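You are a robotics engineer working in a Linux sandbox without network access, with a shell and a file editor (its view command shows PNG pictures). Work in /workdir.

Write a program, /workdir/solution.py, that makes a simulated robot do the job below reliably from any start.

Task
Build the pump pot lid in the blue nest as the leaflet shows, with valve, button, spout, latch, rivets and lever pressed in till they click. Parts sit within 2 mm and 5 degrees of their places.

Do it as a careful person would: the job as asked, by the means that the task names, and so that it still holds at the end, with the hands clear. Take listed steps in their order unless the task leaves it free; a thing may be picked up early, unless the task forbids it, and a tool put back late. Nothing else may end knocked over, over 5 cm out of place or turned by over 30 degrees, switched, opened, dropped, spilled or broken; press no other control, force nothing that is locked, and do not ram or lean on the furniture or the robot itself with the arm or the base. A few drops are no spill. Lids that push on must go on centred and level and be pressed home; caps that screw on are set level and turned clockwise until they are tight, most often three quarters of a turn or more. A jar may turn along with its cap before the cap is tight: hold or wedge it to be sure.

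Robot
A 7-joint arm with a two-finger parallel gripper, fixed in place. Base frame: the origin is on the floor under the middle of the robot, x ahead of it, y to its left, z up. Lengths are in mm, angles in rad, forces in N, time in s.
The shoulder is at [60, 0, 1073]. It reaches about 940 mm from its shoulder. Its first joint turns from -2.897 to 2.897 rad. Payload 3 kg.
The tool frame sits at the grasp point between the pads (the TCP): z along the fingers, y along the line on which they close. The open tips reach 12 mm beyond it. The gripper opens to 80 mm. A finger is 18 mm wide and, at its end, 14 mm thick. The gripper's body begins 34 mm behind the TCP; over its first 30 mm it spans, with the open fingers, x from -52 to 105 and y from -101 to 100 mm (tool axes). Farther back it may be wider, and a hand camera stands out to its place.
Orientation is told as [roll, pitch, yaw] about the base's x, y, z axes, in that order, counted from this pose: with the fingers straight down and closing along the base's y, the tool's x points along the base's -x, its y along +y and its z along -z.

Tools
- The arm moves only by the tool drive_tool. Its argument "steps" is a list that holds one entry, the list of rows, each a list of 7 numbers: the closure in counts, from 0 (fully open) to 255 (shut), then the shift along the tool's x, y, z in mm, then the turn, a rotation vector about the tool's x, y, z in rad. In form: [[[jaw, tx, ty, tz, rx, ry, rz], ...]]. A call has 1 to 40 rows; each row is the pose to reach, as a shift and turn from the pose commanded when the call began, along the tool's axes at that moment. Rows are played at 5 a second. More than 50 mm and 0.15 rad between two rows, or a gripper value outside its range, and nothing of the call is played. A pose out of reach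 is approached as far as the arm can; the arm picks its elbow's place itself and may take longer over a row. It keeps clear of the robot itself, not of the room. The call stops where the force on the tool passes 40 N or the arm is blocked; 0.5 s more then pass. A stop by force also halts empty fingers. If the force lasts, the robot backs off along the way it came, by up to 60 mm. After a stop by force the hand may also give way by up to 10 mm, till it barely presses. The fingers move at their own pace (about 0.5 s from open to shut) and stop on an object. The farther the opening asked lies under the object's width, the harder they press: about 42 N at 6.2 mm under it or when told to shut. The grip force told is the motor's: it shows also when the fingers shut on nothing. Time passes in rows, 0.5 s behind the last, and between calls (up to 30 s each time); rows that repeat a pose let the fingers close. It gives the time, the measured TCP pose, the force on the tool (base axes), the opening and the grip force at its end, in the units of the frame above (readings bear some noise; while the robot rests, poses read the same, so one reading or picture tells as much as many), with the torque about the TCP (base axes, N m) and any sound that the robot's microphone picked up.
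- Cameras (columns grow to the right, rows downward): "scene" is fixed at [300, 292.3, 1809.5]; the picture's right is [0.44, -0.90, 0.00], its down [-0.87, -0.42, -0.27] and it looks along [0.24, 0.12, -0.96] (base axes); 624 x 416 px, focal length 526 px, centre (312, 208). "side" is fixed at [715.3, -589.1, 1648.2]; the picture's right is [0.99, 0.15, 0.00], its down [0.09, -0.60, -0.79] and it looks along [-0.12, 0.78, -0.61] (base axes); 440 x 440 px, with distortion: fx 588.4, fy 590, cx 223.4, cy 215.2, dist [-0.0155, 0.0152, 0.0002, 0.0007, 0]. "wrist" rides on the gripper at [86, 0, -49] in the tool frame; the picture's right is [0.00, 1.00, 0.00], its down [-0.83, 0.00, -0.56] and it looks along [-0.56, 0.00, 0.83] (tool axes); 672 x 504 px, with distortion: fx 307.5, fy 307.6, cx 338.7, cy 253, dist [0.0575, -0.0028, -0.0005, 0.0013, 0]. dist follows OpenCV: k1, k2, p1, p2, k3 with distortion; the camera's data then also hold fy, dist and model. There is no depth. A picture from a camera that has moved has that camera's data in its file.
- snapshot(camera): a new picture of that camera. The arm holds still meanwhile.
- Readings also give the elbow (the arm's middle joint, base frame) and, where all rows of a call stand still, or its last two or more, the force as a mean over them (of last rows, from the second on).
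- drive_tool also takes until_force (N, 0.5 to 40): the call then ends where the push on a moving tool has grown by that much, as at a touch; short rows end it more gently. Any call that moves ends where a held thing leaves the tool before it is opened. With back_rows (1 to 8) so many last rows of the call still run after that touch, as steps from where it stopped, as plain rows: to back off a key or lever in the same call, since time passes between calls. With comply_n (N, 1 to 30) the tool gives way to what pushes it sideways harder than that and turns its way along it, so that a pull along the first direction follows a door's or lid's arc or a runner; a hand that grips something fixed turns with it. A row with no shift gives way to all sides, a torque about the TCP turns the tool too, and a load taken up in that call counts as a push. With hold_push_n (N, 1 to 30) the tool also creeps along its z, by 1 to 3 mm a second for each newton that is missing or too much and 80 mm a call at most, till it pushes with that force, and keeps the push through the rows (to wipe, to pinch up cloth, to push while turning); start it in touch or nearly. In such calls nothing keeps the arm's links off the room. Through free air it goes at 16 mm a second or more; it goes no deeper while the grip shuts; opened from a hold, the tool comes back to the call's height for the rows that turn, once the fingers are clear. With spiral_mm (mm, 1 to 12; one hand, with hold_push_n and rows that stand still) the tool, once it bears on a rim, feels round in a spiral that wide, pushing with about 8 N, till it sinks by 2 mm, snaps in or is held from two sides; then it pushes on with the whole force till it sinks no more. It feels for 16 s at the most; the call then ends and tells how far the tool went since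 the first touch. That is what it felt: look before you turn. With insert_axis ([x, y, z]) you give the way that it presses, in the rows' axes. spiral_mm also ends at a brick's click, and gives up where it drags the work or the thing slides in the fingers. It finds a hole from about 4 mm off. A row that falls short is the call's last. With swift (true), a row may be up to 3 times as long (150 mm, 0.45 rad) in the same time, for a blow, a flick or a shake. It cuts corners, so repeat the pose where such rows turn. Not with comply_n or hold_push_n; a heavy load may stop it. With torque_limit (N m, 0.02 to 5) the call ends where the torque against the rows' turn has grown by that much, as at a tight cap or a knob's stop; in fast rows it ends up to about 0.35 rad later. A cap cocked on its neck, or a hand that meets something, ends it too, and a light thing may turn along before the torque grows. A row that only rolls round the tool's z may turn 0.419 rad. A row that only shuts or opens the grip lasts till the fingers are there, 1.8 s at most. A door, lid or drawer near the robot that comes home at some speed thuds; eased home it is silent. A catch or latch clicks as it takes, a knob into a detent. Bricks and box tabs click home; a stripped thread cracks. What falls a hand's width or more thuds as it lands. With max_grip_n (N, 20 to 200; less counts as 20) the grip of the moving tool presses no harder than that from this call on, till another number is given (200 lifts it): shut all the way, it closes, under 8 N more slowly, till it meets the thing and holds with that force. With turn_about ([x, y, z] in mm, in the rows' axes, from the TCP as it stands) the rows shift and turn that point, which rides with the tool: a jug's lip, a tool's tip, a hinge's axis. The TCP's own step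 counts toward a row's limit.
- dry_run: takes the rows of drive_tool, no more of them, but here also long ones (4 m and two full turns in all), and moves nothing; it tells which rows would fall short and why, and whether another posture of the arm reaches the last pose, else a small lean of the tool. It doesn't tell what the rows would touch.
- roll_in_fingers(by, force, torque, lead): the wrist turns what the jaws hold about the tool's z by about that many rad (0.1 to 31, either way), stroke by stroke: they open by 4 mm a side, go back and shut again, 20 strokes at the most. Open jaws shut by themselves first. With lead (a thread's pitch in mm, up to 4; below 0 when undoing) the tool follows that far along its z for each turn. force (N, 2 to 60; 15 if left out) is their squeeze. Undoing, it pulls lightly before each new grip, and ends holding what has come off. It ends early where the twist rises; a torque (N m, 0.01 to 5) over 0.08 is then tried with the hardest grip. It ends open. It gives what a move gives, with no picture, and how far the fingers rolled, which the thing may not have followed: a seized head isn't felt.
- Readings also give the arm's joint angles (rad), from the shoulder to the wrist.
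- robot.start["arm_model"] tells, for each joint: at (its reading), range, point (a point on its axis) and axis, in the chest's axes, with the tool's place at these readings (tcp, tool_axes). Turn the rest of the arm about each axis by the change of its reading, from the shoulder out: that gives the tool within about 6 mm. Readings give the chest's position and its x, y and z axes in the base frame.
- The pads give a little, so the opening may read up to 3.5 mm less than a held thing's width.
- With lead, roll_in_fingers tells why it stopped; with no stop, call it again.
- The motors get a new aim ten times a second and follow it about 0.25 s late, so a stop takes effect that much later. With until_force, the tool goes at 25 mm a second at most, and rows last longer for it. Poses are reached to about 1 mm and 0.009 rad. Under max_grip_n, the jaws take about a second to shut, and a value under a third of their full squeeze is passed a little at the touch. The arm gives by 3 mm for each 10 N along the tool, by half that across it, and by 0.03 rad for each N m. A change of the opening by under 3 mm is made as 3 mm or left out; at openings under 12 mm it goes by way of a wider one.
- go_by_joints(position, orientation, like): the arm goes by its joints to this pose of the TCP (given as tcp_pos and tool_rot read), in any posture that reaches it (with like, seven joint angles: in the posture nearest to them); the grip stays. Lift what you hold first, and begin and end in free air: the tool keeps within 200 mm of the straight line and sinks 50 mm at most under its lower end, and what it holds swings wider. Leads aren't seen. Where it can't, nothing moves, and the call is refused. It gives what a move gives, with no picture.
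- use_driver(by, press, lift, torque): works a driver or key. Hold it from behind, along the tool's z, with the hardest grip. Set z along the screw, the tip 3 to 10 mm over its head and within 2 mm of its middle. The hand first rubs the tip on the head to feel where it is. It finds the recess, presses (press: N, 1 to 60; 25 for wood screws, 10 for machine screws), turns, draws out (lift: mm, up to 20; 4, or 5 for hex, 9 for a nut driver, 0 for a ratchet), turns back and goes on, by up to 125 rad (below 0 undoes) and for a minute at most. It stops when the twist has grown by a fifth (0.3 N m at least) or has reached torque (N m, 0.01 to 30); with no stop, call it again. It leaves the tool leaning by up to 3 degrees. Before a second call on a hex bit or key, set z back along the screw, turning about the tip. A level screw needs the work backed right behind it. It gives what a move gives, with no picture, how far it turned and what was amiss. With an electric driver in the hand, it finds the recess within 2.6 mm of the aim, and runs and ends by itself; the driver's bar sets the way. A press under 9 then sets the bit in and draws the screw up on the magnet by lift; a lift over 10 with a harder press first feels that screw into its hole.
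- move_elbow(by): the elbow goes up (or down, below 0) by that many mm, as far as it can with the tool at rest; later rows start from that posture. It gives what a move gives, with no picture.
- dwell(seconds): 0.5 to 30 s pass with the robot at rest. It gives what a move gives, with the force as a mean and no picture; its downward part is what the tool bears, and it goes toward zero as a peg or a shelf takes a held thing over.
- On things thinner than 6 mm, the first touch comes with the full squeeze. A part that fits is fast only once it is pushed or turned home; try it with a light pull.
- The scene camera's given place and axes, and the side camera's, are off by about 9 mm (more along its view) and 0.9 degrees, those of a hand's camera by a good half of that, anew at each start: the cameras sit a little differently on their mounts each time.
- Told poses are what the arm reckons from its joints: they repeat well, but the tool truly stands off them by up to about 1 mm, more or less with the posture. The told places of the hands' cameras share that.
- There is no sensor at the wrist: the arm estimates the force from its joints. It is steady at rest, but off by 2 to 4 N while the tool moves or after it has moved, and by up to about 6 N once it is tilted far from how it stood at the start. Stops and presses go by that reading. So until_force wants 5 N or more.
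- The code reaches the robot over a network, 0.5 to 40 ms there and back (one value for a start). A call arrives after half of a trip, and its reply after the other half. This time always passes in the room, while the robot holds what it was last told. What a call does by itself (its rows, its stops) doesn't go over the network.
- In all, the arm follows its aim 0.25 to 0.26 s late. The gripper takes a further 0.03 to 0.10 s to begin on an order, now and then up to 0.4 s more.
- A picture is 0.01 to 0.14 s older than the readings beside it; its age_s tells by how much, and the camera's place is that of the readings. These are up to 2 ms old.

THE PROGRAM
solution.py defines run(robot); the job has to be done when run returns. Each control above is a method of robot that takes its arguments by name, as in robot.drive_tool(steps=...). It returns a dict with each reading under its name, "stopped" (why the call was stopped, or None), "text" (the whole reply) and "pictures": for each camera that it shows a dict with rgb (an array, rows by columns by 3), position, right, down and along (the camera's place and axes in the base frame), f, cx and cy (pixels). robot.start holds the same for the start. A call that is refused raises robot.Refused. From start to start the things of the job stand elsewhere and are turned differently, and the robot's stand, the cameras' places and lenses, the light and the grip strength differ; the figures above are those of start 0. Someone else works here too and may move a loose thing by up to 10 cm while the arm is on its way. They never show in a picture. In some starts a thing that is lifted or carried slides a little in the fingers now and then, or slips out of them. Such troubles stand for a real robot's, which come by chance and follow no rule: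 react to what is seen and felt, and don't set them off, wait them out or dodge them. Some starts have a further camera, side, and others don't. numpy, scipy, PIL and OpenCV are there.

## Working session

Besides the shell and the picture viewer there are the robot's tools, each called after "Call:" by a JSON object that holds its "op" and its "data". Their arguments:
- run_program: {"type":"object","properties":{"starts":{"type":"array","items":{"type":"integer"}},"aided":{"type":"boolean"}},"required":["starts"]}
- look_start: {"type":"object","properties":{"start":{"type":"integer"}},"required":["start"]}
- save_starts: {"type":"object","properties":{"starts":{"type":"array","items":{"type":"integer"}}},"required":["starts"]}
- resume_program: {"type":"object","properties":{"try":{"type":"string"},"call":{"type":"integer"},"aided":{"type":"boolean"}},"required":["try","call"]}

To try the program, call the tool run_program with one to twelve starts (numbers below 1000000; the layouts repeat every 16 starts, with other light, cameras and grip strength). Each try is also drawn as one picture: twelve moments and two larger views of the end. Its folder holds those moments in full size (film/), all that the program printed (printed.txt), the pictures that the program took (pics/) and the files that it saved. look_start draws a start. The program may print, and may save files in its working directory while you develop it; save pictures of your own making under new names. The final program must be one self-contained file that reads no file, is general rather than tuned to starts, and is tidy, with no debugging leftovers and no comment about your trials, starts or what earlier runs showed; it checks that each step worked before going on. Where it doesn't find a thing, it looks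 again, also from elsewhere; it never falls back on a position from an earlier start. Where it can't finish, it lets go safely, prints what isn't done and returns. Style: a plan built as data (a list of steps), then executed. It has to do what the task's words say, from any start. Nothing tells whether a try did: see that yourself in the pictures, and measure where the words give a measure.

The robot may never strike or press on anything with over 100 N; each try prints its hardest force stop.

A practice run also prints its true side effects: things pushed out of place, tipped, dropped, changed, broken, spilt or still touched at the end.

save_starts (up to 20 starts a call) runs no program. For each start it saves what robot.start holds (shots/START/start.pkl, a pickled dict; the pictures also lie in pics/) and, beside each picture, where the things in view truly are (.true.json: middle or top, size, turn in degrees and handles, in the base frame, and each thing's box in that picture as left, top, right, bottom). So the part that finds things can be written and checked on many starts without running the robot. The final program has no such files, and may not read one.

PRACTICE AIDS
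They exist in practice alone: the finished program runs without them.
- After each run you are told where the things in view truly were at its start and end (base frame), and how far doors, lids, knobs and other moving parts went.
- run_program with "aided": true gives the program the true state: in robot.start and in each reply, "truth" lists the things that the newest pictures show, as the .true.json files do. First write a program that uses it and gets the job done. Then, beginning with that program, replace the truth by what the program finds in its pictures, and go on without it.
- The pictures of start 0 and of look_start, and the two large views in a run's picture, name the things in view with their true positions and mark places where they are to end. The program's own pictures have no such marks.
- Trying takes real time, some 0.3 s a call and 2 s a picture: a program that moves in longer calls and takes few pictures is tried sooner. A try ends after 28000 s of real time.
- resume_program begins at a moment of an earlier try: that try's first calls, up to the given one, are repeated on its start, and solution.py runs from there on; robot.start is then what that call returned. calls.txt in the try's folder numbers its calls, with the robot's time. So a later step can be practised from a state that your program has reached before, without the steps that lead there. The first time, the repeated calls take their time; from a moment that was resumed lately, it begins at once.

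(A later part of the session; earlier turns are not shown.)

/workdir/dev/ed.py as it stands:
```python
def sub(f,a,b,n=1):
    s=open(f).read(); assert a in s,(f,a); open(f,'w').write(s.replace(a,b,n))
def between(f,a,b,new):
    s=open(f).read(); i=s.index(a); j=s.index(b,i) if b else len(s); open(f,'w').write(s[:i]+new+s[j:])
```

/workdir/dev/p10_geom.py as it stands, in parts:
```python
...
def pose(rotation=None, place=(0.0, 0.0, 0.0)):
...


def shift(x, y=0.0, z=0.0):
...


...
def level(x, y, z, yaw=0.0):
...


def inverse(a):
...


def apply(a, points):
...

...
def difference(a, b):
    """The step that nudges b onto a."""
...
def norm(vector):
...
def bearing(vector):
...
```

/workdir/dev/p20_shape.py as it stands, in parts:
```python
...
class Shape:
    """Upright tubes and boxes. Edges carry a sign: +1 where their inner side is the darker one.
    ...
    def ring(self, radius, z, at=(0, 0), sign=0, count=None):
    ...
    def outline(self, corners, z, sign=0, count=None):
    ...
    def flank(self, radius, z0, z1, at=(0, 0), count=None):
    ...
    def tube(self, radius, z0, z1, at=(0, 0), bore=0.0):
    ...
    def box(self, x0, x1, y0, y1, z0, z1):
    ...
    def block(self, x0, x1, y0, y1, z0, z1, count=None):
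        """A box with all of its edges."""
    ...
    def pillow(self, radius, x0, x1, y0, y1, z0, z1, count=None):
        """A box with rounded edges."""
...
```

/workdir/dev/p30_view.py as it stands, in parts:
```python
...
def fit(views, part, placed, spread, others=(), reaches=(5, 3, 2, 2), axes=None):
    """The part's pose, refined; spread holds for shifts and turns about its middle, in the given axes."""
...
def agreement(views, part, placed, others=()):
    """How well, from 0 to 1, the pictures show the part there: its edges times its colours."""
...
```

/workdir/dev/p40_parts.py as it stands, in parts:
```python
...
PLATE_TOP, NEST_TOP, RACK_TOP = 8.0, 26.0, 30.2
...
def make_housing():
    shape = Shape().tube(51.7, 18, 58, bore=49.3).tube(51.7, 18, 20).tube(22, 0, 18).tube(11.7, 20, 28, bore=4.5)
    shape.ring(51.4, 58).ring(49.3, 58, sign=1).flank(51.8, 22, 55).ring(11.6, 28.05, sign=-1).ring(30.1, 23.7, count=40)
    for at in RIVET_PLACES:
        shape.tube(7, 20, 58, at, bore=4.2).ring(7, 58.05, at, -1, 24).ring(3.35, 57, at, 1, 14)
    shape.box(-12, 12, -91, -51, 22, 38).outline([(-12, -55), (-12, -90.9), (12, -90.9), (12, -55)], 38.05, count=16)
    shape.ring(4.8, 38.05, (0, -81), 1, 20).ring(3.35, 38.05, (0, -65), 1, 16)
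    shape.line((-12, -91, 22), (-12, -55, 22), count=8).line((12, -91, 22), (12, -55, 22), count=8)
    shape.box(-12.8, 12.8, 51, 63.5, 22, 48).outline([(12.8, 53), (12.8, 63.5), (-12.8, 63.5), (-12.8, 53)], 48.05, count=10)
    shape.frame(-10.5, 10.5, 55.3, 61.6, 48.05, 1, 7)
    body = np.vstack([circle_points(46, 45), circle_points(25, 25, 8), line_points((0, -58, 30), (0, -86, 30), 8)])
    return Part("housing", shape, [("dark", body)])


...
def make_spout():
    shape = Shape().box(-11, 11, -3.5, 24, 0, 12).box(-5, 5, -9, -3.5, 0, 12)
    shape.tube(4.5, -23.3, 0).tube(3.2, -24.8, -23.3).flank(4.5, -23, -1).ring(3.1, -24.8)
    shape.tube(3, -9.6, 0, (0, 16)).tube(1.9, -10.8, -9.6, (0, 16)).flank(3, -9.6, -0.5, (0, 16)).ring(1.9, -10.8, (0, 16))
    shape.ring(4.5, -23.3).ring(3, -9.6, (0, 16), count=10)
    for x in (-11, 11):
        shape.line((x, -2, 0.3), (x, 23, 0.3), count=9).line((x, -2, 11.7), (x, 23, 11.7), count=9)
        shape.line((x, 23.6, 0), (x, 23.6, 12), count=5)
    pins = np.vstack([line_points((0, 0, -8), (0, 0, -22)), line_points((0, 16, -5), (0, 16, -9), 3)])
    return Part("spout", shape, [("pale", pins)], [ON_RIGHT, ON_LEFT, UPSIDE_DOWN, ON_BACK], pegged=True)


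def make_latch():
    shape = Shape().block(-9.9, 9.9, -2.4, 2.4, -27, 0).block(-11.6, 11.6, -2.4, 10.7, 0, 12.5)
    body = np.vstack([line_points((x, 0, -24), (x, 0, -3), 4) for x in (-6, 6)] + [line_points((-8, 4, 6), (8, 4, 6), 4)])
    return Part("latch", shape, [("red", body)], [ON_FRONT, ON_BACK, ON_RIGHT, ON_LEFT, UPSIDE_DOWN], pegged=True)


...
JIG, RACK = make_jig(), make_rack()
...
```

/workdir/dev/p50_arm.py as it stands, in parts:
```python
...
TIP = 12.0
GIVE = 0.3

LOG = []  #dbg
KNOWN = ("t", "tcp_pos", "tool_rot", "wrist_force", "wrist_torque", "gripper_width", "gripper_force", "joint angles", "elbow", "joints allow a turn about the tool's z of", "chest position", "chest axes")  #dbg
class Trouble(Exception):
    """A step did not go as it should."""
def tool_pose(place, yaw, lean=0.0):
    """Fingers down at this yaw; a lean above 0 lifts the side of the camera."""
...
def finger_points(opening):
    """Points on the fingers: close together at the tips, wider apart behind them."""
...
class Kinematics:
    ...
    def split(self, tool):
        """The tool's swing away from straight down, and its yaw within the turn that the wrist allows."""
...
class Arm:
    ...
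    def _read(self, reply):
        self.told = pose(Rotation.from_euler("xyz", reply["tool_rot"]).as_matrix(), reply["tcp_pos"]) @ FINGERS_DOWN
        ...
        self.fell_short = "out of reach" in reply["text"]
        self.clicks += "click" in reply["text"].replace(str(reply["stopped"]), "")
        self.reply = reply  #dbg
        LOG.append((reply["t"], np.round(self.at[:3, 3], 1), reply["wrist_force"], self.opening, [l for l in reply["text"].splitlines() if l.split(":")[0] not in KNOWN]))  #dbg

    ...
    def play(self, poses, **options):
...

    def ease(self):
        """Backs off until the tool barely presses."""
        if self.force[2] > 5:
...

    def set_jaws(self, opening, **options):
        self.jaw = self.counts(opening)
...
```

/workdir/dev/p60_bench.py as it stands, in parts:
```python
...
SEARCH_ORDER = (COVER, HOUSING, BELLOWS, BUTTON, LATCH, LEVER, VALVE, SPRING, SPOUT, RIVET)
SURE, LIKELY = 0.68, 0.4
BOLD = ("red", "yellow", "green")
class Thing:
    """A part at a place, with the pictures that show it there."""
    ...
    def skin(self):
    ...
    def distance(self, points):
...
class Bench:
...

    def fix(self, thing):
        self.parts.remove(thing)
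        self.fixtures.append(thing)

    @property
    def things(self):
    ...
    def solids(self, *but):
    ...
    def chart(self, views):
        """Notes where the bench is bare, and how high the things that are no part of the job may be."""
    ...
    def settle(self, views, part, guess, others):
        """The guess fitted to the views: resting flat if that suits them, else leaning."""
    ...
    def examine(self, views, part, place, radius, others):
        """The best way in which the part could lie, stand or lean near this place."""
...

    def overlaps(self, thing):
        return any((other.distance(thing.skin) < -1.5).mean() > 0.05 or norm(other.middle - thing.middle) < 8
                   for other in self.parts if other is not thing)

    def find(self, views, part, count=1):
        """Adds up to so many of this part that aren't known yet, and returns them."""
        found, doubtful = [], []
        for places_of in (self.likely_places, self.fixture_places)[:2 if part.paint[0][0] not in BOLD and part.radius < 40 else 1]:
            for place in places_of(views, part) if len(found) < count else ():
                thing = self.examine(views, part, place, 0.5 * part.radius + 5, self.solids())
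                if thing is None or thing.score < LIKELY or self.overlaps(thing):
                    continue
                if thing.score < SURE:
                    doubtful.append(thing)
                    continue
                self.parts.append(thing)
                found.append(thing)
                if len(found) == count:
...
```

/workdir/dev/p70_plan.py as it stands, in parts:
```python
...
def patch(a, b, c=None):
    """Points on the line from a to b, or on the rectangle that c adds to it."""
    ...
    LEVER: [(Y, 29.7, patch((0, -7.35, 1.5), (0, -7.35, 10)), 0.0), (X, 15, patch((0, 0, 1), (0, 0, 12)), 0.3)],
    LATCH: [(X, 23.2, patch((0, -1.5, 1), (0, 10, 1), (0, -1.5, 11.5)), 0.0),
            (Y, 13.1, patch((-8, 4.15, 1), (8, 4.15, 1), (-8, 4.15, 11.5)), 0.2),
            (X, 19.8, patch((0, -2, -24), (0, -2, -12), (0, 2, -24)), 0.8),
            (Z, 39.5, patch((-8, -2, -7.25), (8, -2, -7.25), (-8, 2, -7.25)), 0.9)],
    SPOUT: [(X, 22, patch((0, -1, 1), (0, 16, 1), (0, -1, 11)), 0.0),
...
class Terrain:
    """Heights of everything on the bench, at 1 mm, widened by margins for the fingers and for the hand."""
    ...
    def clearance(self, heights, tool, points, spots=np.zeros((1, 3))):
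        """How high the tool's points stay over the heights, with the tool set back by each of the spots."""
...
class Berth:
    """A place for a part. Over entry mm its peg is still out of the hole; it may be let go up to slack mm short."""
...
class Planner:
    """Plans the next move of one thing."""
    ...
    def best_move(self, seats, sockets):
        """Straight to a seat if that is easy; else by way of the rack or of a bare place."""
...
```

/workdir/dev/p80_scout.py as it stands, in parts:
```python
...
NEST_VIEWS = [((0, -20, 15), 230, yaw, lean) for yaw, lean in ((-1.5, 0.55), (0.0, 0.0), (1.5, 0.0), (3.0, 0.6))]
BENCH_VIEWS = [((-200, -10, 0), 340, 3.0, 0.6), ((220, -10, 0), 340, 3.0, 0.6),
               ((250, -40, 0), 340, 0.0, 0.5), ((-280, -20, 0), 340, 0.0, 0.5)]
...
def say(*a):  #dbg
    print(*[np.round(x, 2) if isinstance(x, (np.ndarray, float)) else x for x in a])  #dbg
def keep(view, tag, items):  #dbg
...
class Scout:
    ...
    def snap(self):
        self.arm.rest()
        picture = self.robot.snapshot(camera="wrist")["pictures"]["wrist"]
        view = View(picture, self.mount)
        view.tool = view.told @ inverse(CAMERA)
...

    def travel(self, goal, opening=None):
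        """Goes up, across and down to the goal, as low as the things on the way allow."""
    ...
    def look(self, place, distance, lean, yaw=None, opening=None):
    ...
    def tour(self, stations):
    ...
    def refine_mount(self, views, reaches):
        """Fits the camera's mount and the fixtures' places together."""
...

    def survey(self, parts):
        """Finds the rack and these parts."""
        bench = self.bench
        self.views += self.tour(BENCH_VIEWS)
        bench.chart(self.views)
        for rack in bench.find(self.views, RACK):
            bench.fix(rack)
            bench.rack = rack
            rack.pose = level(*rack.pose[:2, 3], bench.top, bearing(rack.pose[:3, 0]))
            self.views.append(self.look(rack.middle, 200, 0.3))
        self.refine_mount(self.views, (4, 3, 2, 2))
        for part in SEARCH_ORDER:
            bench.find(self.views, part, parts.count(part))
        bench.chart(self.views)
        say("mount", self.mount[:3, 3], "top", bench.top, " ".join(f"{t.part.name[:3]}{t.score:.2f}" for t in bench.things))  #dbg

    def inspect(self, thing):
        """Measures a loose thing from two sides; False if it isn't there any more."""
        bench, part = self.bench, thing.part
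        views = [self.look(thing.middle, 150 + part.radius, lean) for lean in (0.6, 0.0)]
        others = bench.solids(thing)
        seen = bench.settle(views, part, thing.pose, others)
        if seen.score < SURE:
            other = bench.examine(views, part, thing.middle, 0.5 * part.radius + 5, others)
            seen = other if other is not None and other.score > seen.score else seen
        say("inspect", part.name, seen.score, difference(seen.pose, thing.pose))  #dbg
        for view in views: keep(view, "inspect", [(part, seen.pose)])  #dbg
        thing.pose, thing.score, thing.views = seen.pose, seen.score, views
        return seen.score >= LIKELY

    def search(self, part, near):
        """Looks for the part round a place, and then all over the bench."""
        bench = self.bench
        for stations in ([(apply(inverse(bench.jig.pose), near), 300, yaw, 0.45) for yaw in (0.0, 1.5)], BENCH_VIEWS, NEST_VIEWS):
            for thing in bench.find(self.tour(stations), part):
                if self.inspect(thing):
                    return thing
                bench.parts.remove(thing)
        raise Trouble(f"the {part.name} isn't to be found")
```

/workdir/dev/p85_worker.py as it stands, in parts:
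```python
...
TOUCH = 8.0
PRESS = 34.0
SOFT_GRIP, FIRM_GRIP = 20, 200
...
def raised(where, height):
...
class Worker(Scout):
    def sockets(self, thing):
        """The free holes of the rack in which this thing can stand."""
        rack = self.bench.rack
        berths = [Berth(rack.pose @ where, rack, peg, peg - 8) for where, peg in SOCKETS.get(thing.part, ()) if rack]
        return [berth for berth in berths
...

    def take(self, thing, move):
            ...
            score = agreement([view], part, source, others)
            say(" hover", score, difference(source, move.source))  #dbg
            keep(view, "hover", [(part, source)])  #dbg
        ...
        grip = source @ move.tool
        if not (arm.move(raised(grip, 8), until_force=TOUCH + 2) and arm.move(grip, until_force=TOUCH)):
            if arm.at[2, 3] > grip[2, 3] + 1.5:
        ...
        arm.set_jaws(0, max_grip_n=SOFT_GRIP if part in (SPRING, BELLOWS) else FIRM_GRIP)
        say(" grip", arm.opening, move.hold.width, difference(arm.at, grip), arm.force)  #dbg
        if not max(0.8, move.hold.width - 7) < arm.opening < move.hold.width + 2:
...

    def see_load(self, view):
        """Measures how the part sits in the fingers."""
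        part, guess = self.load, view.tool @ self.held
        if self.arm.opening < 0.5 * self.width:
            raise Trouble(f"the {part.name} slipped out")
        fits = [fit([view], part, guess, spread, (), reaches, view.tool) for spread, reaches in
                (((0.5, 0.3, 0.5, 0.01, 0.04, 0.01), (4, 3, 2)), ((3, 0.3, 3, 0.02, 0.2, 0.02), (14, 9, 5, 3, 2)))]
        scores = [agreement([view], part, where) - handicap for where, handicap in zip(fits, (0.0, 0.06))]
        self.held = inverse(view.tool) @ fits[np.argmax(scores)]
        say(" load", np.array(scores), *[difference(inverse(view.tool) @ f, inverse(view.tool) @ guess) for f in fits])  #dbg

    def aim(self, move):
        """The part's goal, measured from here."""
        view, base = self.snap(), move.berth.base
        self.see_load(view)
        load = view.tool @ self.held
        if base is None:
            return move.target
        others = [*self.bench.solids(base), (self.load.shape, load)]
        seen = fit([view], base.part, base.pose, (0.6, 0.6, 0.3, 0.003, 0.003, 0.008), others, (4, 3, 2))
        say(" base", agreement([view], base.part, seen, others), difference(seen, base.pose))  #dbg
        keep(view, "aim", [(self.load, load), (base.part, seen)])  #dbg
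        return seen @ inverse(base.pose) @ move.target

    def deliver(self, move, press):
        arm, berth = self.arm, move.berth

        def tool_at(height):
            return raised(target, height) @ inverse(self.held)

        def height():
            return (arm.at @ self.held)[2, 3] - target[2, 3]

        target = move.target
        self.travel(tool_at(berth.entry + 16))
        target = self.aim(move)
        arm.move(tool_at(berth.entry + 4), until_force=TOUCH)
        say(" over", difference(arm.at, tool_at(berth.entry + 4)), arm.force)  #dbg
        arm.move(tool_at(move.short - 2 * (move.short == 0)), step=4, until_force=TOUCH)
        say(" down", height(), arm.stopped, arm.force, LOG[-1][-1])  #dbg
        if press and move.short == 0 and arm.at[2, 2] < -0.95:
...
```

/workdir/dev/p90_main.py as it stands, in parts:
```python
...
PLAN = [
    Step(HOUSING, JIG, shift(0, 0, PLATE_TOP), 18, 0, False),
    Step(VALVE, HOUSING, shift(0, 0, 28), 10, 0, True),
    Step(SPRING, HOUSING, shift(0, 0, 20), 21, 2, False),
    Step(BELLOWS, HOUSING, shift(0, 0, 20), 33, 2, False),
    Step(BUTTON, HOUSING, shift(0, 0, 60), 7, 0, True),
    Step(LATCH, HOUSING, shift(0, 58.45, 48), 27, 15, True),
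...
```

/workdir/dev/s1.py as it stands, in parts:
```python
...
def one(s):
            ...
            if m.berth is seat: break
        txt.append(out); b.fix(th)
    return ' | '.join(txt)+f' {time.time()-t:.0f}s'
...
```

View /tmp/a.png

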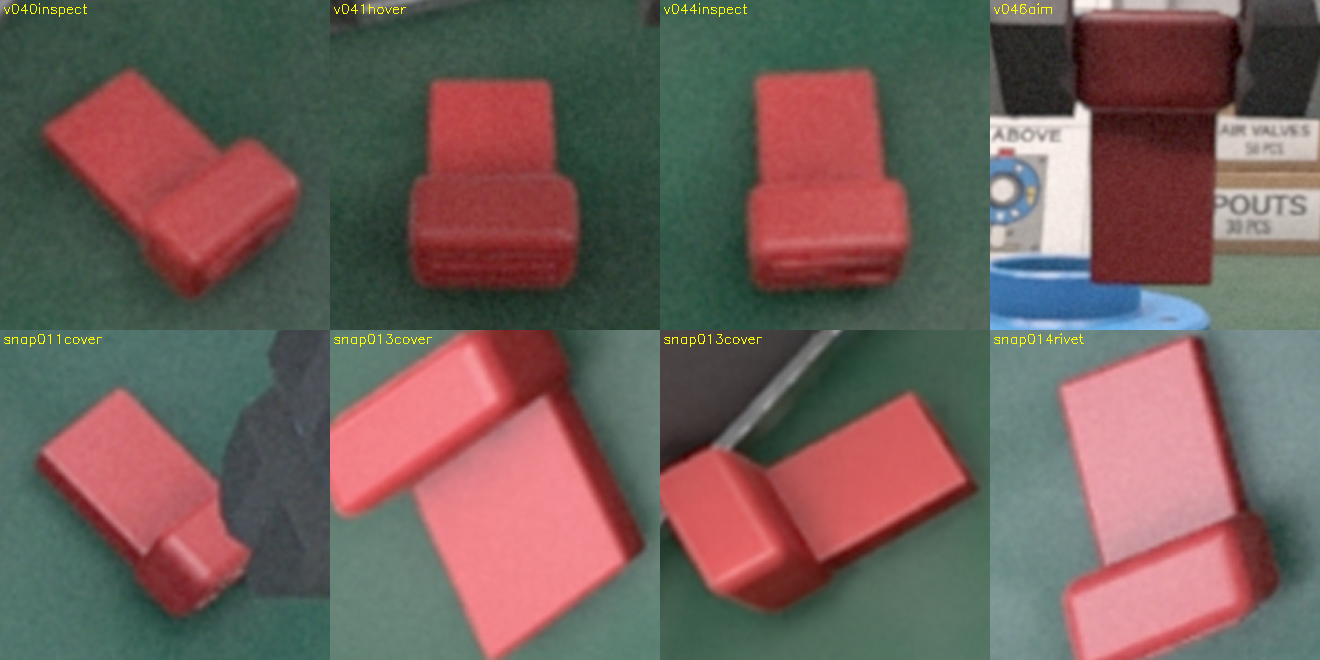

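```bash
cd /workdir/dev; export OMP_NUM_THREADS=1; python - <<'E'
from ed import *
sub('p40_parts.py','Shape().block(-9.9, 9.9, -2.4, 2.4, -27, 0).block(-11.6, 11.6, -2.4, 10.7, 0, 12.5)','Shape().block(-9.8, 9.8, -2.5, 2.5, -26.8, 0).pillow(2.6, -12, 12, -2.5, 11.4, 0, 13.2)')
between('p40_parts.py','    shape = Shape().box(-11, 11, -3.5, 24, 0, 12)','    pins = np.vstack','''    shape = Shape().box(-11, 11, -1, 24, 0.5, 11).box(-10.2, 10.2, -1, 23.5, 0, 11.6).box(-2, 2, -9, -1, 0, 11.6)
    nose = [(2 + 8.2 * math.cos(angle), -0.8 - 8.2 * math.sin(angle)) for angle in np.linspace(0, math.pi / 2, 5)]
    for z in (0, 11.6):
        shape.outline([(-10.3, -1), (-10.3, 23.6), (10.3, 23.6), (10.3, -1)], z, count=7)
        shape.outline(nose + [(-x, y) for x, y in nose[::-1]], z, count=1)
    for side in (-1, 1):
        shape.tube(8.2, 0, 11.6, (2 * side, -0.8)).flank(8.2, 0, 11.6, (2 * side, -0.8), 4)
        shape.line((10.3 * side, 23.9, 0), (10.3 * side, 23.9, 11.6), count=4)
    for radius, length, at in ((4.6, 24.7, (0, 0)), (3.1, 10.7, (0, 16))):
        shape.tube(radius, 1.5 - length, 0, at).tube(radius - 1.3, -length, 1.5 - length, at)
        shape.flank(radius, 1.5 - length, -1, at).ring(radius - 1.3, -length, at).ring(radius, 1.5 - length, at, count=12)
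''')
sub('p40_parts.py','tube(51.7, 18, 58, bore=49.3).tube(51.7, 18, 20).tube(22, 0, 18).tube(11.7, 20, 28, bore=4.5)','tube(51.7, 14, 58, bore=49.3).tube(51.7, 14, 18).tube(22, 0, 14).tube(11.7, 18, 28, bore=4.5)')
sub('p40_parts.py','shape.tube(7, 20, 58, at','shape.tube(7, 18, 58, at')
sub('p70_plan.py','(X, 23.2, patch((0, -1.5, 1), (0, 10, 1), (0, -1.5, 11.5)), 0.0)','(X, 24, patch((0, 0, 2.5), (0, 9, 2.5), (0, 0, 10.5)), 0.0)')
sub('p70_plan.py','(Y, 13.1, patch((-8, 4.15, 1), (8, 4.15, 1), (-8, 4.15, 11.5)), 0.2)','(Y, 13.7, patch((-8, 4.4, 2.5), (8, 4.4, 2.5), (-8, 4.4, 10.5)), 0.2)')
sub('p70_plan.py','(Z, 39.5, patch((-8, -2, -7.25), (8, -2, -7.25), (-8, 2, -7.25)), 0.9)','(Z, 40, patch((-8, -1, -6.8), (8, -1, -6.8), (-8, 2.5, -6.8)), 0.9)')
between('p60_bench.py','    def overlaps(',None,'''    def overlaps(self, thing):
        return any((other.distance(thing.skin) < -1.5).mean() > 0.05 or norm(other.middle - thing.middle) < 8
                   for other in self.parts)

    def find(self, views, part):
        """The likeliest sight of this part that no known thing accounts for, or None."""
        best = None
        pale = part.paint[0][0] not in BOLD and part.radius < 40
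        for places_of in (self.likely_places, self.fixture_places) if pale else (self.likely_places,):
            for place in places_of(views, part):
                thing = self.examine(views, part, place, 0.5 * part.radius + 5, self.solids())
                if thing is not None and thing.score > (best.score if best else LIKELY) and not self.overlaps(thing):
                    best = thing
                    if best.score >= SURE:
                        return best
        return best
''')
sub('p60_bench.py','''    def fix(self, thing):
        self.parts.remove(thing)
        self.fixtures.append(thing)

''','')
sub('p50_arm.py','''        self.clicks += "click" in reply["text"].replace(str(reply["stopped"]), "")''','''        self.clicks += any(line.startswith("heard") and ("snap" in line or "click" in line)
                           for line in reply["text"].splitlines())''')
sub('p50_arm.py','''"chest position", "chest axes")  #dbg''','''"chest position", "chest axes", "mean force", "stops so far")  #dbg''')
sub('p50_arm.py','''LOG.append((reply["t"], np.round(self.at[:3, 3], 1), reply["wrist_force"], self.opening, [l for l in reply["text"].splitlines() if l.split(":")[0] not in KNOWN]))''','''LOG.append((reply["t"], np.round(self.at[:3, 3], 1), reply["wrist_force"], self.opening, [l.replace("the force on the tool changed by as much as was asked; the commanded pose now lies on the row's line, as far along as the tool got", "touch") for l in reply["text"].splitlines() if l.split(":")[0] not in KNOWN]))''')
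between('p50_arm.py','    def ease(self):','    def set_jaws','''    def press(self, forces):
        """Pushes straight down with each of the forces in turn until something clicks, then eases off."""
        clicks, start, idle, pushed = self.clicks, self.at[2, 3], self.force[2], 0.0
        for force in forces:
            step = float(np.clip(GIVE * (force + idle - self.force[2]), 1.0, 8.0))
            pushed += step
            if not self.move(shift(0, 0, -step) @ self.at, step=3.0):
                return self.clicks > clicks
            say("   pushing", pushed, start - self.at[2, 3], self.force, LOG[-1][-1])  #dbg
            if self.clicks > clicks:
                break
        self.move(shift(0, 0, pushed - (start - self.at[2, 3])) @ self.at)
        return self.clicks > clicks

    def feel_in(self, radius):
        """Presses lightly downward and feels round for the hole."""
        self.play([self.at] * 2, hold_push_n=8, spiral_mm=radius, insert_axis=[float(-k) for k in self.at[2, :3]])

''')
sub('p50_arm.py','GIVE = 0.3','GIVE = 0.4')
sub('p80_scout.py','''    print(*[np.round(x, 2) if isinstance(x, (np.ndarray, float)) else x for x in a])  #dbg''','''    print(*[np.round(x, 2) if isinstance(x, (np.ndarray, float)) else x for x in a], file=open("say.txt", "a"))  #dbg''')
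sub('p80_scout.py','''        picture = self.robot.snapshot(camera="wrist")["pictures"]["wrist"]
''','''        reply = self.robot.snapshot(camera="wrist")
        picture = reply["pictures"]["wrist"]
        self.truth = reply.get("truth", [])  #dbg
''')
between('p80_scout.py','    def survey(',None,'''    def survey(self, parts):
        """Finds the rack and these parts."""
        bench = self.bench
        self.views += self.tour(BENCH_VIEWS)
        bench.chart(self.views)
        bench.rack = rack = bench.find(self.views, RACK)
        if rack is not None:
            rack.pose = level(*rack.pose[:2, 3], bench.top, bearing(rack.pose[:3, 0]))
            bench.fixtures.append(rack)
            self.views.append(self.look(rack.middle, 200, 0.3))
        self.refine_mount(self.views, (4, 3, 2, 2))
        for part in sorted(parts, key=SEARCH_ORDER.index):
            thing = bench.find(self.views, part)
            if thing is not None:
                bench.parts.append(thing)
        bench.chart(self.views)
        say("mount", self.mount[:3, 3], "top", bench.top, " ".join(f"{t.part.name[:3]}{t.score:.2f}" for t in bench.things))  #dbg

    def err(self, part, where):  #dbg
        m = apply(where, part.middle)  #dbg
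        return min((m - t["centre"] for t in self.truth if t["name"].endswith(part.name)), key=norm, default=np.zeros(0)).round(1)  #dbg
    def inspect(self, thing):
        """The thing as two close pictures show it, there or near by; None if they don't."""
        bench, part = self.bench, thing.part
        for _ in range(2):
            views = [self.look(thing.middle, 150 + part.radius, lean) for lean in (0.6, 0.0)]
            seen = [bench.settle(views, part, thing.pose, bench.solids())]
            if seen[-1].score < SURE:
                seen.append(bench.examine(views, part, thing.middle, 0.5 * part.radius + 5, bench.solids()))
            if seen[-1] is None or seen[-1].score < SURE:
                seen.append(bench.find(views, part))
            best = max(filter(None, seen), key=lambda thing: thing.score)
            say("inspect", part.name, views[0].number, [t and round(t.score, 2) for t in seen], difference(best.pose, thing.pose)[:3], "err", self.err(part, best.pose))  #dbg
            for view in views: keep(view, "inspect", [(part, best.pose)])  #dbg
            if best.score < LIKELY + 0.08:
                return None
            if norm(best.middle - thing.middle) < 40:
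                break
            thing = best
        return best

    def search(self, part, near):
        """Looks for the part round a place, and then all over the bench."""
        bench = self.bench
        for stations in ([(apply(inverse(bench.jig.pose), near), 300, yaw, 0.45) for yaw in (0.0, 1.5)], BENCH_VIEWS, NEST_VIEWS):
            thing = bench.find(self.tour(stations), part)
            say("search", part.name, thing and thing.score)  #dbg
            thing = thing and self.inspect(thing)
            if thing is not None:
                return thing
        raise Trouble(f"the {part.name} isn't to be found")

    def locate(self, part, last):
        """The part, measured afresh; last is how it was last seen, if at all."""
        if last is not None:
            self.bench.parts.remove(last)
        thing = last and self.inspect(last) or self.search(part, (last or self.bench.jig).middle)
        self.bench.parts.append(thing)
        return thing
''')
sub('p85_worker.py','peg - 8)','min(peg - 7, 9))')
sub('p85_worker.py','PRESS = 34.0','PRESSES = (12, 19, 25, 30, 33)')
between('p85_worker.py','    def see_load(',None,'''    def see_load(self, view):
        """Measures how the part sits in the fingers."""
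        part, guess = self.load, view.tool @ self.held
        if self.arm.opening < 0.5 * self.width:
            raise Trouble(f"the {part.name} slipped out")
        seen = fit([view], part, guess, (0.4, 0.3, 0.4, 0.01, 0.015, 0.01), (), (4, 3, 2), view.tool)
        say(" load", view.number, agreement([view], part, seen), difference(inverse(view.tool) @ seen, self.held), "err", self.err(part, seen))  #dbg
        self.held = inverse(view.tool) @ seen

    def aim(self, move):
        """The part's goal, measured from here."""
        view, base = self.snap(), move.berth.base
        self.see_load(view)
        load = view.tool @ self.held
        if base is None:
            keep(view, "aim", [(self.load, load)])  #dbg
            return move.target
        others = [*self.bench.solids(base), (self.load.shape, load)]
        seen = fit([view], base.part, base.pose, (0.4, 0.4, 0.2, 0.002, 0.002, 0.004), others, (3, 2, 2))
        say(" base", agreement([view], base.part, seen, others), difference(seen, base.pose))  #dbg
        keep(view, "aim", [(self.load, load), (base.part, seen)])  #dbg
        return seen @ inverse(base.pose) @ move.target

    def deliver(self, move, press):
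        arm, berth = self.arm, move.berth

        def tool_at(height):
            return raised(target, height) @ inverse(self.held)

        def height():
            return (arm.at @ self.held)[2, 3] - target[2, 3]

        target = move.target
        self.travel(tool_at(berth.entry + 16))
        target = self.aim(move)
        arm.move(tool_at(berth.entry + 8), until_force=TOUCH)
        arm.move(tool_at(berth.entry + 3), step=2.5, until_force=TOUCH)
        say(" over", difference(arm.at, tool_at(berth.entry + 3)), arm.force)  #dbg
        arm.move(tool_at(move.short - 1.5 * (move.short == 0)), step=2.5, until_force=TOUCH)
        say(" down", height(), difference(arm.at, tool_at(0))[:2], arm.force, LOG[-1][-1])  #dbg
        if berth.base is not None and height() > max(move.short + 2, min(berth.entry - 3, 6)):
            arm.feel_in(4)
            say(" FEEL", height(), difference(arm.at, tool_at(0))[:2], arm.force, LOG[-1][-1])  #dbg
        if press and move.short < 1.5 and arm.at[2, 2] < -0.95:
            arm.press(PRESSES)
            say(" pressed", height(), arm.force)  #dbg
        thing = Thing(self.load, target)
        self.bench.parts.append(thing)
        self.load = None
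        arm.set_jaws(move.hold.opening)
        arm.move(raised(arm.at, 35))
        return thing

    def push_home(self, thing):
        """Presses on the part's top with the shut fingers."""
        arm = self.arm
        top = thing.middle * (1, 1, 0) + Z * (thing.skin[:, 2].max() + TIP)
        terrain = Terrain(self.bench, [other for other in self.bench.things if other is not thing])
        heading = bearing(top - arm.model.shoulder)
        tools = [tool_pose(top, yaw) for yaw in heading + np.arange(-1.5, 3.0, 0.1)]
        tool = max(tools, key=lambda tool: min(terrain.clearance(terrain.easy, tool, finger_points(0))[0], 4)
                   - 0.1 * abs(arm.model.split(tool)[1] - arm.yaw))
        self.travel(raised(tool, 15), 0)
        arm.move(raised(tool, -1.5), step=2.5, until_force=TOUCH)
        say(" touch", arm.at[2, 3] - top[2], arm.force, LOG[-1][-1])  #dbg
        arm.press(PRESSES)
        say(" pushed", arm.at[2, 3] - top[2], arm.force)  #dbg
        arm.move(raised(tool, 30))

    def build(self, step):
        bench = self.bench
        base = next(thing for thing in bench.fixtures if thing.part is step.base)
        seat = Berth(base.pose @ step.seat, base, step.entry, step.slack)
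        thing = min((thing for thing in bench.parts if thing.part is step.part), key=lambda t: norm(t.middle - base.middle), default=None)
        for _ in range(6):
            thing = self.locate(step.part, thing)
            move = Planner(bench, self.arm, thing).best_move([seat], self.sockets(thing))
            if move is None:
                raise Trouble(f"there is no way to take the {step.part.name}")
            say(" move", move.cost, "w", move.hold.width, "lean", *[round(math.degrees(math.acos(min(1, -(w @ move.tool)[2, 2]))) * np.sign((w @ move.tool)[2, 0])) for w in (move.source, move.target)], "short", move.short, "SEAT" if move.berth is seat else "RACK" if move.berth.base else "ASIDE")  #dbg
            clicks = self.arm.clicks
            try:
                self.take(thing, move)
                thing = self.deliver(move, step.clicks and move.berth is seat)
            except Trouble as trouble:
                say("TROUBLE", trouble)  #dbg
                if self.load is not None:
                    self.load = None
                    bench.parts.append(thing)
                continue
            if move.berth is seat:
                if step.clicks and self.arm.clicks == clicks:
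                    self.push_home(thing)
                bench.parts.remove(thing)
                views = [self.look(thing.middle, 140 + step.part.radius, lean) for lean in (0.0, 0.6)]
                others = bench.solids()
                seen = fit(views, step.part, thing.pose, (2, 2, 3, 0.05, 0.05, 0.05), others)
                d = difference(inverse(base.pose) @ seen, step.seat)  #dbg
                say(" SEATED", step.part.name, views[0].number, agreement(views, step.part, seen, others), d[:3], "tilt", math.degrees(math.acos(min(1, seen[2, 2]))), "yaw", 0.0 if step.part.round else d[5] * 57.3, "click", self.arm.clicks - clicks, "err", self.err(step.part, seen))  #dbg
                for view in views: keep(view, "seated", [(step.part, seen)])  #dbg
                thing.pose = level(*seen[:2, 3], seat.pose[2, 3], bearing((seen if not step.part.round else seat.pose)[:3, 0]))
                bench.fixtures.append(thing)
                return
        raise Trouble(f"the {step.part.name} won't go in")
''')
sub('p85_worker.py','say(" hover", score, difference(source, move.source))','say(" hover", view.number, score, difference(source, move.source)[:3])')
sub('p85_worker.py','difference(arm.at, grip), arm.force)','difference(arm.at, grip)[:3])')
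sub('p85_worker.py','arm.move(grip, until_force=TOUCH))','arm.move(grip, step=2.5, until_force=TOUCH))')
sub('p90_main.py','shift(0, 0, PLATE_TOP), 18,','shift(0, 0, 12), 19,')
sub('p90_main.py','shift(0, 0, 20), 21','shift(0, 0, 18), 23')
sub('p90_main.py','shift(0, 0, 20), 33','shift(0, 0, 18), 33')
sub('p90_main.py','shift(0, 0, 60)','shift(0, 0, 58)')
sub('s1.py','txt.append(out); b.fix(th)','txt.append(out); b.parts.remove(th); b.fixtures.append(th)')
E
./build.sh
```

```text
1736 ../solution.py
```

Call:
{"op": "run_program", "data": {"starts": [5,0,10,11], "aided": true}}

```text
start 5: the program ran to its end; ended at 489 s after 349 calls; force stops 0; side effects: none; picture: runs/009_start5/film.png
truly, at the start (base frame, mm): black lid housing middle [313.0, 623.0, 779.0], turned 45.0 degrees; large steel spring middle [160.0, 668.0, 766.0], turned 106.0 degrees; white pump bellows middle [254.0, 766.0, 770.0], turned 103.0 degrees; blue lid cover middle [718.0, 382.0, 764.0], turned 114.0 degrees; green air valve middle [564.0, 317.0, 781.0], turned -45.0 degrees; grey pump button middle [468.0, 613.0, 764.0], turned 117.0 degrees; chrome spout middle [366.0, 420.0, 761.0], turned 133.0 degrees; red thumb latch middle [557.0, 174.0, 757.0], turned -64.0 degrees; white push rivet middle [632.0, 603.0, 756.0], turned -47.0 degrees; white push rivet middle [643.0, 114.0, 756.0], turned 63.0 degrees; white push rivet middle [746.0, 222.0, 756.0], turned 122.0 degrees; yellow lock lever middle [594.0, 285.0, 783.0], turned -45.0 degrees
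truly, at the end (base frame, mm): black lid housing middle [483.0, 475.0, 805.0], turned -53.0 degrees; large steel spring middle [493.0, 483.0, 810.0], turned 97.0 degrees; white pump bellows middle [493.0, 483.0, 814.0], turned 68.0 degrees; blue lid cover middle [718.0, 382.0, 764.0], turned 114.0 degrees; green air valve middle [493.0, 483.0, 806.0], turned -16.0 degrees; grey pump button middle [493.0, 483.0, 842.0], turned -16.0 degrees; chrome spout middle [304.0, 507.0, 761.0], turned -139.0 degrees; red thumb latch middle [661.0, 530.0, 757.0], turned -75.0 degrees; white push rivet middle [632.0, 603.0, 756.0], turned -47.0 degrees; white push rivet middle [643.0, 114.0, 756.0], turned 63.0 degrees; white push rivet middle [746.0, 222.0, 756.0], turned 122.0 degrees; yellow lock lever middle [594.0, 285.0, 783.0], turned -45.0 degrees; yellow plug middle [-3.0, 807.0, 757.0], turned -136.0 degrees; blue plug middle [29.0, 839.0, 757.0], turned -136.0 degrees; red plug middle [-35.0, 776.0, 757.0], turned -136.0 degrees; white plug middle [60.0, 871.0, 757.0], turned -136.0 degrees
Stopped: the spout won't go in. Not built in: spout, cover, rivet, rivet, rivet, lever.

start 0: the program ran to its end; ended at 281 s after 177 calls; force stops 0; side effects: none; picture: runs/009_start0/film.png
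truly, at the start (base frame, mm): black lid housing middle [328.0, 730.0, 779.0], turned 166.0 degrees; large steel spring middle [359.0, 443.0, 766.0], turned 1.0 degrees; white pump bellows middle [409.0, 328.0, 770.0], turned -140.0 degrees; blue lid cover middle [718.0, 424.0, 764.0], turned -154.0 degrees; green air valve middle [600.0, 281.0, 781.0], turned -45.0 degrees; grey pump button middle [491.0, 241.0, 764.0], turned -140.0 degrees; chrome spout middle [552.0, 319.0, 761.0], turned -25.0 degrees; red thumb latch middle [763.0, 143.0, 757.0], turned -166.0 degrees; white push rivet middle [469.0, 562.0, 756.0], turned 108.0 degrees; white push rivet middle [640.0, 120.0, 756.0], turned 111.0 degrees; white push rivet middle [655.0, 303.0, 756.0], turned 32.0 degrees; yellow lock lever middle [630.0, 249.0, 783.0], turned -45.0 degrees
truly, at the end (base frame, mm): black lid housing middle [532.0, 447.0, 791.0], turned -45.0 degrees; large steel spring middle [542.0, 456.0, 796.0], turned 17.0 degrees; white pump bellows middle [409.0, 328.0, 770.0], turned -140.0 degrees; blue lid cover middle [718.0, 424.0, 764.0], turned -154.0 degrees; green air valve middle [542.0, 457.0, 792.0], turned -71.0 degrees; grey pump button middle [491.0, 241.0, 764.0], turned -140.0 degrees; chrome spout middle [552.0, 319.0, 761.0], turned -25.0 degrees; red thumb latch middle [763.0, 143.0, 757.0], turned -166.0 degrees; white push rivet middle [469.0, 562.0, 756.0], turned 108.0 degrees; white push rivet middle [640.0, 120.0, 756.0], turned 111.0 degrees; white push rivet middle [655.0, 303.0, 756.0], turned 32.0 degrees; yellow lock lever middle [630.0, 249.0, 783.0], turned -45.0 degrees; leaflet middle [789.0, 661.0, 883.0], turned -49.0 degrees; box of air valves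 middle [1061.0, 488.0, 835.0], turned -39.0 degrees; box of spouts middle [1057.0, 491.0, 780.0], turned -48.0 degrees; box of latches middle [587.0, 976.0, 835.0], turned -40.0 degrees
Stopped: the bellows isn't to be found. Not built in: bellows, button, latch, spout, cover, rivet, rivet, rivet, lever.

start 10: the program ran to its end; ended at 223 s after 157 calls; force stops 0; side effects: none; picture: runs/009_start10/film.png
truly, at the start (base frame, mm): black lid housing middle [352.0, 730.0, 779.0], turned 44.0 degrees; large steel spring middle [144.0, 706.0, 766.0], turned -78.0 degrees; white pump bellows middle [311.0, 608.0, 770.0], turned -117.0 degrees; blue lid cover middle [597.0, 479.0, 764.0], turned -58.0 degrees; green air valve middle [564.0, 387.0, 781.0], turned -45.0 degrees; grey pump button middle [605.0, 630.0, 764.0], turned 144.0 degrees; chrome spout middle [714.0, 377.0, 761.0], turned -54.0 degrees; red thumb latch middle [672.0, 561.0, 757.0], turned -91.0 degrees; white push rivet middle [456.0, 624.0, 756.0], turned -1.0 degrees; white push rivet middle [450.0, 335.0, 756.0], turned -171.0 degrees; white push rivet middle [679.0, 622.0, 756.0], turned -175.0 degrees; yellow lock lever middle [595.0, 355.0, 783.0], turned -45.0 degrees
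truly, at the end (base frame, mm): black lid housing middle [495.0, 553.0, 791.0], turned -45.0 degrees; large steel spring middle [504.0, 563.0, 796.0], turned -62.0 degrees; white pump bellows middle [505.0, 563.0, 800.0], turned -82.0 degrees; blue lid cover middle [597.0, 479.0, 764.0], turned -58.0 degrees; green air valve middle [505.0, 563.0, 792.0], turned -9.0 degrees; grey pump button middle [605.0, 630.0, 764.0], turned 144.0 degrees; chrome spout middle [714.0, 377.0, 761.0], turned -54.0 degrees; red thumb latch middle [672.0, 561.0, 757.0], turned -91.0 degrees; white push rivet middle [456.0, 624.0, 756.0], turned -1.0 degrees; white push rivet middle [450.0, 335.0, 756.0], turned -171.0 degrees; white push rivet middle [679.0, 622.0, 756.0], turned -175.0 degrees; yellow lock lever middle [595.0, 355.0, 783.0], turned -45.0 degrees; leaflet middle [732.0, 783.0, 883.0], turned -42.0 degrees; box of air valves middle [1025.0, 594.0, 835.0], turned -39.0 degrees
Stopped: there is no way to take the button. Not built in: button, latch, spout, cover, rivet, rivet, rivet, lever.

start 11: the program ran to its end; ended at 572 s after 399 calls; force stops 0; side effects: none; picture: runs/009_start11/film.png
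truly, at the start (base frame, mm): black lid housing middle [154.0, 774.0, 779.0], turned -15.0 degrees; large steel spring middle [368.0, 737.0, 766.0], turned -105.0 degrees; white pump bellows middle [278.0, 630.0, 770.0], turned -28.0 degrees; blue lid cover middle [693.0, 403.0, 764.0], turned -73.0 degrees; green air valve middle [494.0, 387.0, 781.0], turned -45.0 degrees; grey pump button middle [311.0, 458.0, 764.0], turned 105.0 degrees; chrome spout middle [544.0, 442.0, 761.0], turned 76.0 degrees; red thumb latch middle [549.0, 553.0, 757.0], turned -3.0 degrees; white push rivet middle [593.0, 361.0, 756.0], turned 98.0 degrees; white push rivet middle [450.0, 270.0, 756.0], turned -88.0 degrees; white push rivet middle [508.0, 516.0, 756.0], turned -171.0 degrees; yellow lock lever middle [524.0, 355.0, 783.0], turned -45.0 degrees
truly, at the end (base frame, mm): black lid housing middle [426.0, 553.0, 791.0], turned -45.0 degrees; large steel spring middle [435.0, 562.0, 796.0], turned -63.0 degrees; white pump bellows middle [435.0, 562.0, 800.0], turned -32.0 degrees; blue lid cover middle [693.0, 403.0, 764.0], turned -73.0 degrees; green air valve middle [435.0, 563.0, 792.0], turned -11.0 degrees; grey pump button middle [435.0, 562.0, 828.0], turned 99.0 degrees; chrome spout middle [582.0, 268.0, 774.0], turned -45.0 degrees; red thumb latch middle [479.0, 607.0, 809.0], turned -45.0 degrees; white push rivet middle [593.0, 361.0, 756.0], turned 98.0 degrees; white push rivet middle [450.0, 270.0, 756.0], turned -88.0 degrees; white push rivet middle [508.0, 516.0, 756.0], turned -171.0 degrees; yellow lock lever middle [524.0, 355.0, 783.0], turned -45.0 degrees
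Stopped: the spout won't go in. Not built in: spout, cover, rivet, rivet, rivet, lever.
```

```bash
cd /workdir/runs; sed 's/  */ /g; s/\[ /[/g' 009_start11/say.txt | cut -c1-230 | awk '/inspect latch/{f=1} f' | head -75
```

```text
inspect latch 47 [np.float64(0.86)] [0.27 0.19 -0.7 ] err [-1.2 0.1 -0.1]
 move 1.9 w 40 lean 0 0 short 0.55 ASIDE
 hover 49 0.89 [0.13 0.12 0.05]
 grip 39.0 40 [-0.14 -0.68 0.16]
 load 50 0.63 [-0.3 0.2 -0.15 -0. -0.01 0.01] err [-1.3 0.3 -0.3]
 over [0.06 0.31 -0.43 -0. -0. -0. ] [1.7 0.4 0.2]
 down 0.87 [0.06 0.11] [0.6 0.3 -0.4] []
inspect latch 51 [np.float64(0.84)] [-0.39 0.11 0.22] err [-1.2 0.2 -0.2]
 move 3.54 w 24 lean 50 -40 short 6.28 RACK
 hover 53 0.84 [-0.03 0.06 -0.03]
 grip 23.0 24 [-0.1 0.3 0.51]
 load 54 0.92 [0.34 0.05 0.63 0. 0.01 -0. ] err [-1.2 0.9 0.1]
 base 0.8 [0.04 0.06 -0.18 -0. 0. 0. ]
 over [-0.73 0.91 -0.08 0. 0. 0.01] [2.3 -0.7 0. ]
 down 11.27 [-0.33 0.21] [1.9 0.4 0.4] ['stopped in row 10: touch']
 FEEL 10.34 [-1.63 -0.89] [1. 0.9 8.5] ['the tool went since the first touch: [-1.2, -1.1, -0.8]']
inspect latch 55 [np.float64(0.71)] [-0.51 0.84 1.42] err [-0.4 1.3 -9.7]
 move 0.18 w 24 lean 0 0 short 0.3 SEAT
 hover 57 0.57 [0.49 -0.26 0.02]
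 grip 23.4 24 [0.61 -0.09 0.34]
 load 58 0.26 [0.08 0.28 0.03 -0.01 0. -0. ] err [-1.4 -0. -10. ]
 base 0.59 [-0.55 1.43 -0.15 -0. 0. -0. ]
 over [0.21 -0.15 0.34 -0. 0. 0. ] [0.6 0. -0.4]
 down 17.22 [0.71 -0.35] [0.3 1. 2. ] ['stopped in row 9: touch']
 FEEL -1.27 [-1.89 1.95] [0.5 0.3 2.4] ['the tool went since the first touch: [-2.4, 2.3, -18.6]', 'stopped in row 2: it sank and bears again, or is held from two sides; the commanded pose is now the measured one']
 pushing 4.8 0.6 [1.1 0.3 8.9] []
 pushing 9.8 0.7 [0.6 -0.4 16.2] []
 pushing 14.28 1.3 [1.2 -0.7 22.8] []
 pushing 18.12 1.6 [3.1 1.1 27.8] []
 pushing 21.16 2.0 [4.5 3.2 31.4] []
 pressed -1.59 [2.3 1.9 3.9]
 touch 7.8 [0.5 0. 2.3] ['stopped in row 7: touch']
 pushing 4.8 0.3 [1. 0.8 9.4] []
 pushing 9.56 1.9 [2.6 0.6 15.3] ['heard: snap']
 pushed 6.6 [1. 0.7 2.8]
 SEATED latch 59 0.72 [-1.98 0.37 -0.64] tilt 0.4 yaw 1.33 click 1 err [-0.3 -0.1 -6.7]
inspect spout 61 [np.float64(0.77)] [-0.03 0.26 0.12] err [-1.7 0.4 -0. ]
 move 0.25 w 33 lean 5 5 short 0.0 ASIDE
 hover 63 0.77 [0.24 -0.46 -0.13]
 grip 32.0 33 [-0.04 0.32 0.22]
 load 64 0.5 [0.02 -0.05 0.14 -0. 0.01 0. ] err [-0.7 0.4 -0.1]
 over [0.17 0.74 0.2 -0.01 -0. -0.01] [0.6 -0.6 0.3]
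 down 0.4 [0.27 -0.26] [1.3 -1.1 3.2] []
inspect spout 65 [np.float64(0.74)] [-0.34 -0.34 -0.4 ] err [-1.1 0.1 -0.7]
 move 2.75 w 33 lean -25 65 short 6.07 RACK
 hover 67 0.43 [0.09 -0.15 0.02]
TROUBLE the spout isn't where it was
inspect spout 68 [np.float64(0.73)] [0.04 0.01 0.21] err [-1.1 0.1 -0.4]
 move 2.76 w 33 lean -26 65 short 6.07 RACK
 hover 70 0.39 [0.09 -0.16 -0.09]
TROUBLE the spout isn't where it was
inspect spout 71 [np.float64(0.75)] [-0.01 0.08 0.15] err [-1.1 0.2 -0.2]
 move 2.76 w 33 lean -26 65 short 6.07 RACK
 hover 73 0.36 [0.2 -0.27 0. ]
TROUBLE the spout isn't where it was
inspect spout 74 [np.float64(0.76)] [-0.01 -0.14 0.12] err [-1.1 0.1 -0.1]
 move 2.75 w 33 lean -26 65 short 4.71 RACK
 hover 76 0.38 [0.25 0.03 -0.14]
TROUBLE the spout isn't where it was
inspect spout 77 [np.float64(0.74)] [-0.13 -0.27 -0.42] err [-1.2 -0.2 -0.5]
 move 2.77 w 33 lean -26 65 short 6.07 RACK
 hover 79 0.48 [0.32 -0.19 -0.07]
 grip 32.0 33 [-0.25 0.02 0.61]
 load 80 0.5 [-0.26 0.08 -0.14 -0. 0.01 0. ] err [-1.6 0. -1. ]
 base 0.94 [0.32 0.17 0.15 0. 0. -0. ]
 over [-0.03 -0.67 -0.28 -0. 0. 0. ] [0.8 -0.4 0.7]
 down 6.43 [0.47 0.23] [-0.2 1.2 0.6] []
```

```bash
cd /workdir/runs; sed 's/  */ /g; s/\[ /[/g' 009_start5/say.txt | cut -c1-330 | grep -v -E "hover|grip|over|base" | head -22; echo; tail -7 009_start0/say.txt | cut -c1-200;  tail -3 009_start10/say.txt | cut -c1-200
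```

```text
mount [2.71 6.15 -10.88] top 749.89 jig1.00 rac0.79 cov0.75 hou0.67 bel0.70 but0.75 lat0.82 lev0.75 val0.68 spr0.82 spo0.79 riv0.86 riv0.86 riv0.81
inspect housing 9 [np.float64(0.7)] [-0.04 0.23 0.11] err [0.6 -0.5 -0.5]
 move 0.05 w 3.0 lean 0 0 short 0.0 SEAT
 load 12 0.73 [-0.76 0.12 -0.22 0. -0. 0.02] err [0.5 -0.7 0.2]
 down 0.15 [0.43 0.03] [0. -0.8 4.3] []
 SEATED housing 13 0.67 [0.04 0.05 -0.22] tilt 0.34 yaw 0.33 click 0 err [0.3 -0.7 -0.3]
inspect valve 15 [np.float64(0.68), np.float64(0.67), np.float64(0.69)] [0.5 -0.09 0.41] err [0.7 -0.5 0.5]
 move 0.23 w 18 lean 0 0 short 0.0 SEAT
 load 18 0.49 [-0.07 0.16 -0.28 0. -0. -0. ] err [0.2 0.2 0.6]
 down 1.54 [0.76 0.23] [0. -0.7 5.6] []
 pushing 4.8 0.4 [-0.7 -1.4 13.3] []
 pushing 9.32 1.5 [-3.1 -4. 20.2] []
 pushing 13.48 3.1 [-5. -5.6 26.6] ['heard: snap']
 pressed -1.46 [1.7 1.5 5.8]
 SEATED valve 19 0.63 [-0.06 0.78 0.5 ] tilt 0.15 yaw 0.0 click 1 err [0.3 -0.4 -0.3]
inspect spring 21 [np.float64(0.63), np.float64(0.61), np.float64(0.62)] [-0.22 0.43 0.22] err [-0.4 -0.5 -0.5]
 move 0.02 w 33 lean -1 0 short 0.0 SEAT
 load 24 0.6 [-0.17 0.23 -0.07 -0.01 -0.01 -0. ] err [-1.2 0.4 -0.5]
 down -0.14 [0.09 -0.21] [0.5 -0.5 2.7] []
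 SEATED spring 25 0.59 [0.56 -0.08 0.05] tilt 2.12 yaw 0.0 click 0 err [-0.4 -0.8 -0.1]
inspect bellows 27 [np.float64(0.84)] [0.17 -1.49 0.87] err [0.1 -0.8 -0.5]
 move 0.58 w 56 lean 5 5 short 0.04 SEAT

inspect bellows 27 [np.float64(0.13), np.float64(0.37), np.float64(0.42)] [-147.65   87.48    0.42] err [298.  253.4   7.8]
search bellows 0.44
inspect bellows 31 [np.float64(0.31), np.float64(0.48), None] [-0.44 48.11  1.07] err [383.  227.4  10. ]
search bellows 0.52
inspect bellows 37 [np.float64(0.17), np.float64(0.39), None] [21.73  4.41 -0.41] err [456.9 144.1   7.4]
search bellows 0.56
inspect bellows 43 [np.float64(0.14), np.float64(0.32), None] [16.54 39.9   0.98] err [349.  275.4   7.3]
 down 0.23 [0.26 0.08] [ 3.1 -0.5  1.4] []
 SEATED bellows 31 0.78 [-0.18 -0.27  0.05] tilt 0.55 yaw 0.0 click 0 err [-0.2  0.1 -0.4]
inspect button 33 [np.float64(0.72)] [-0.22 -0.07  0.48] err [-1.3  0.1  1. ]
```

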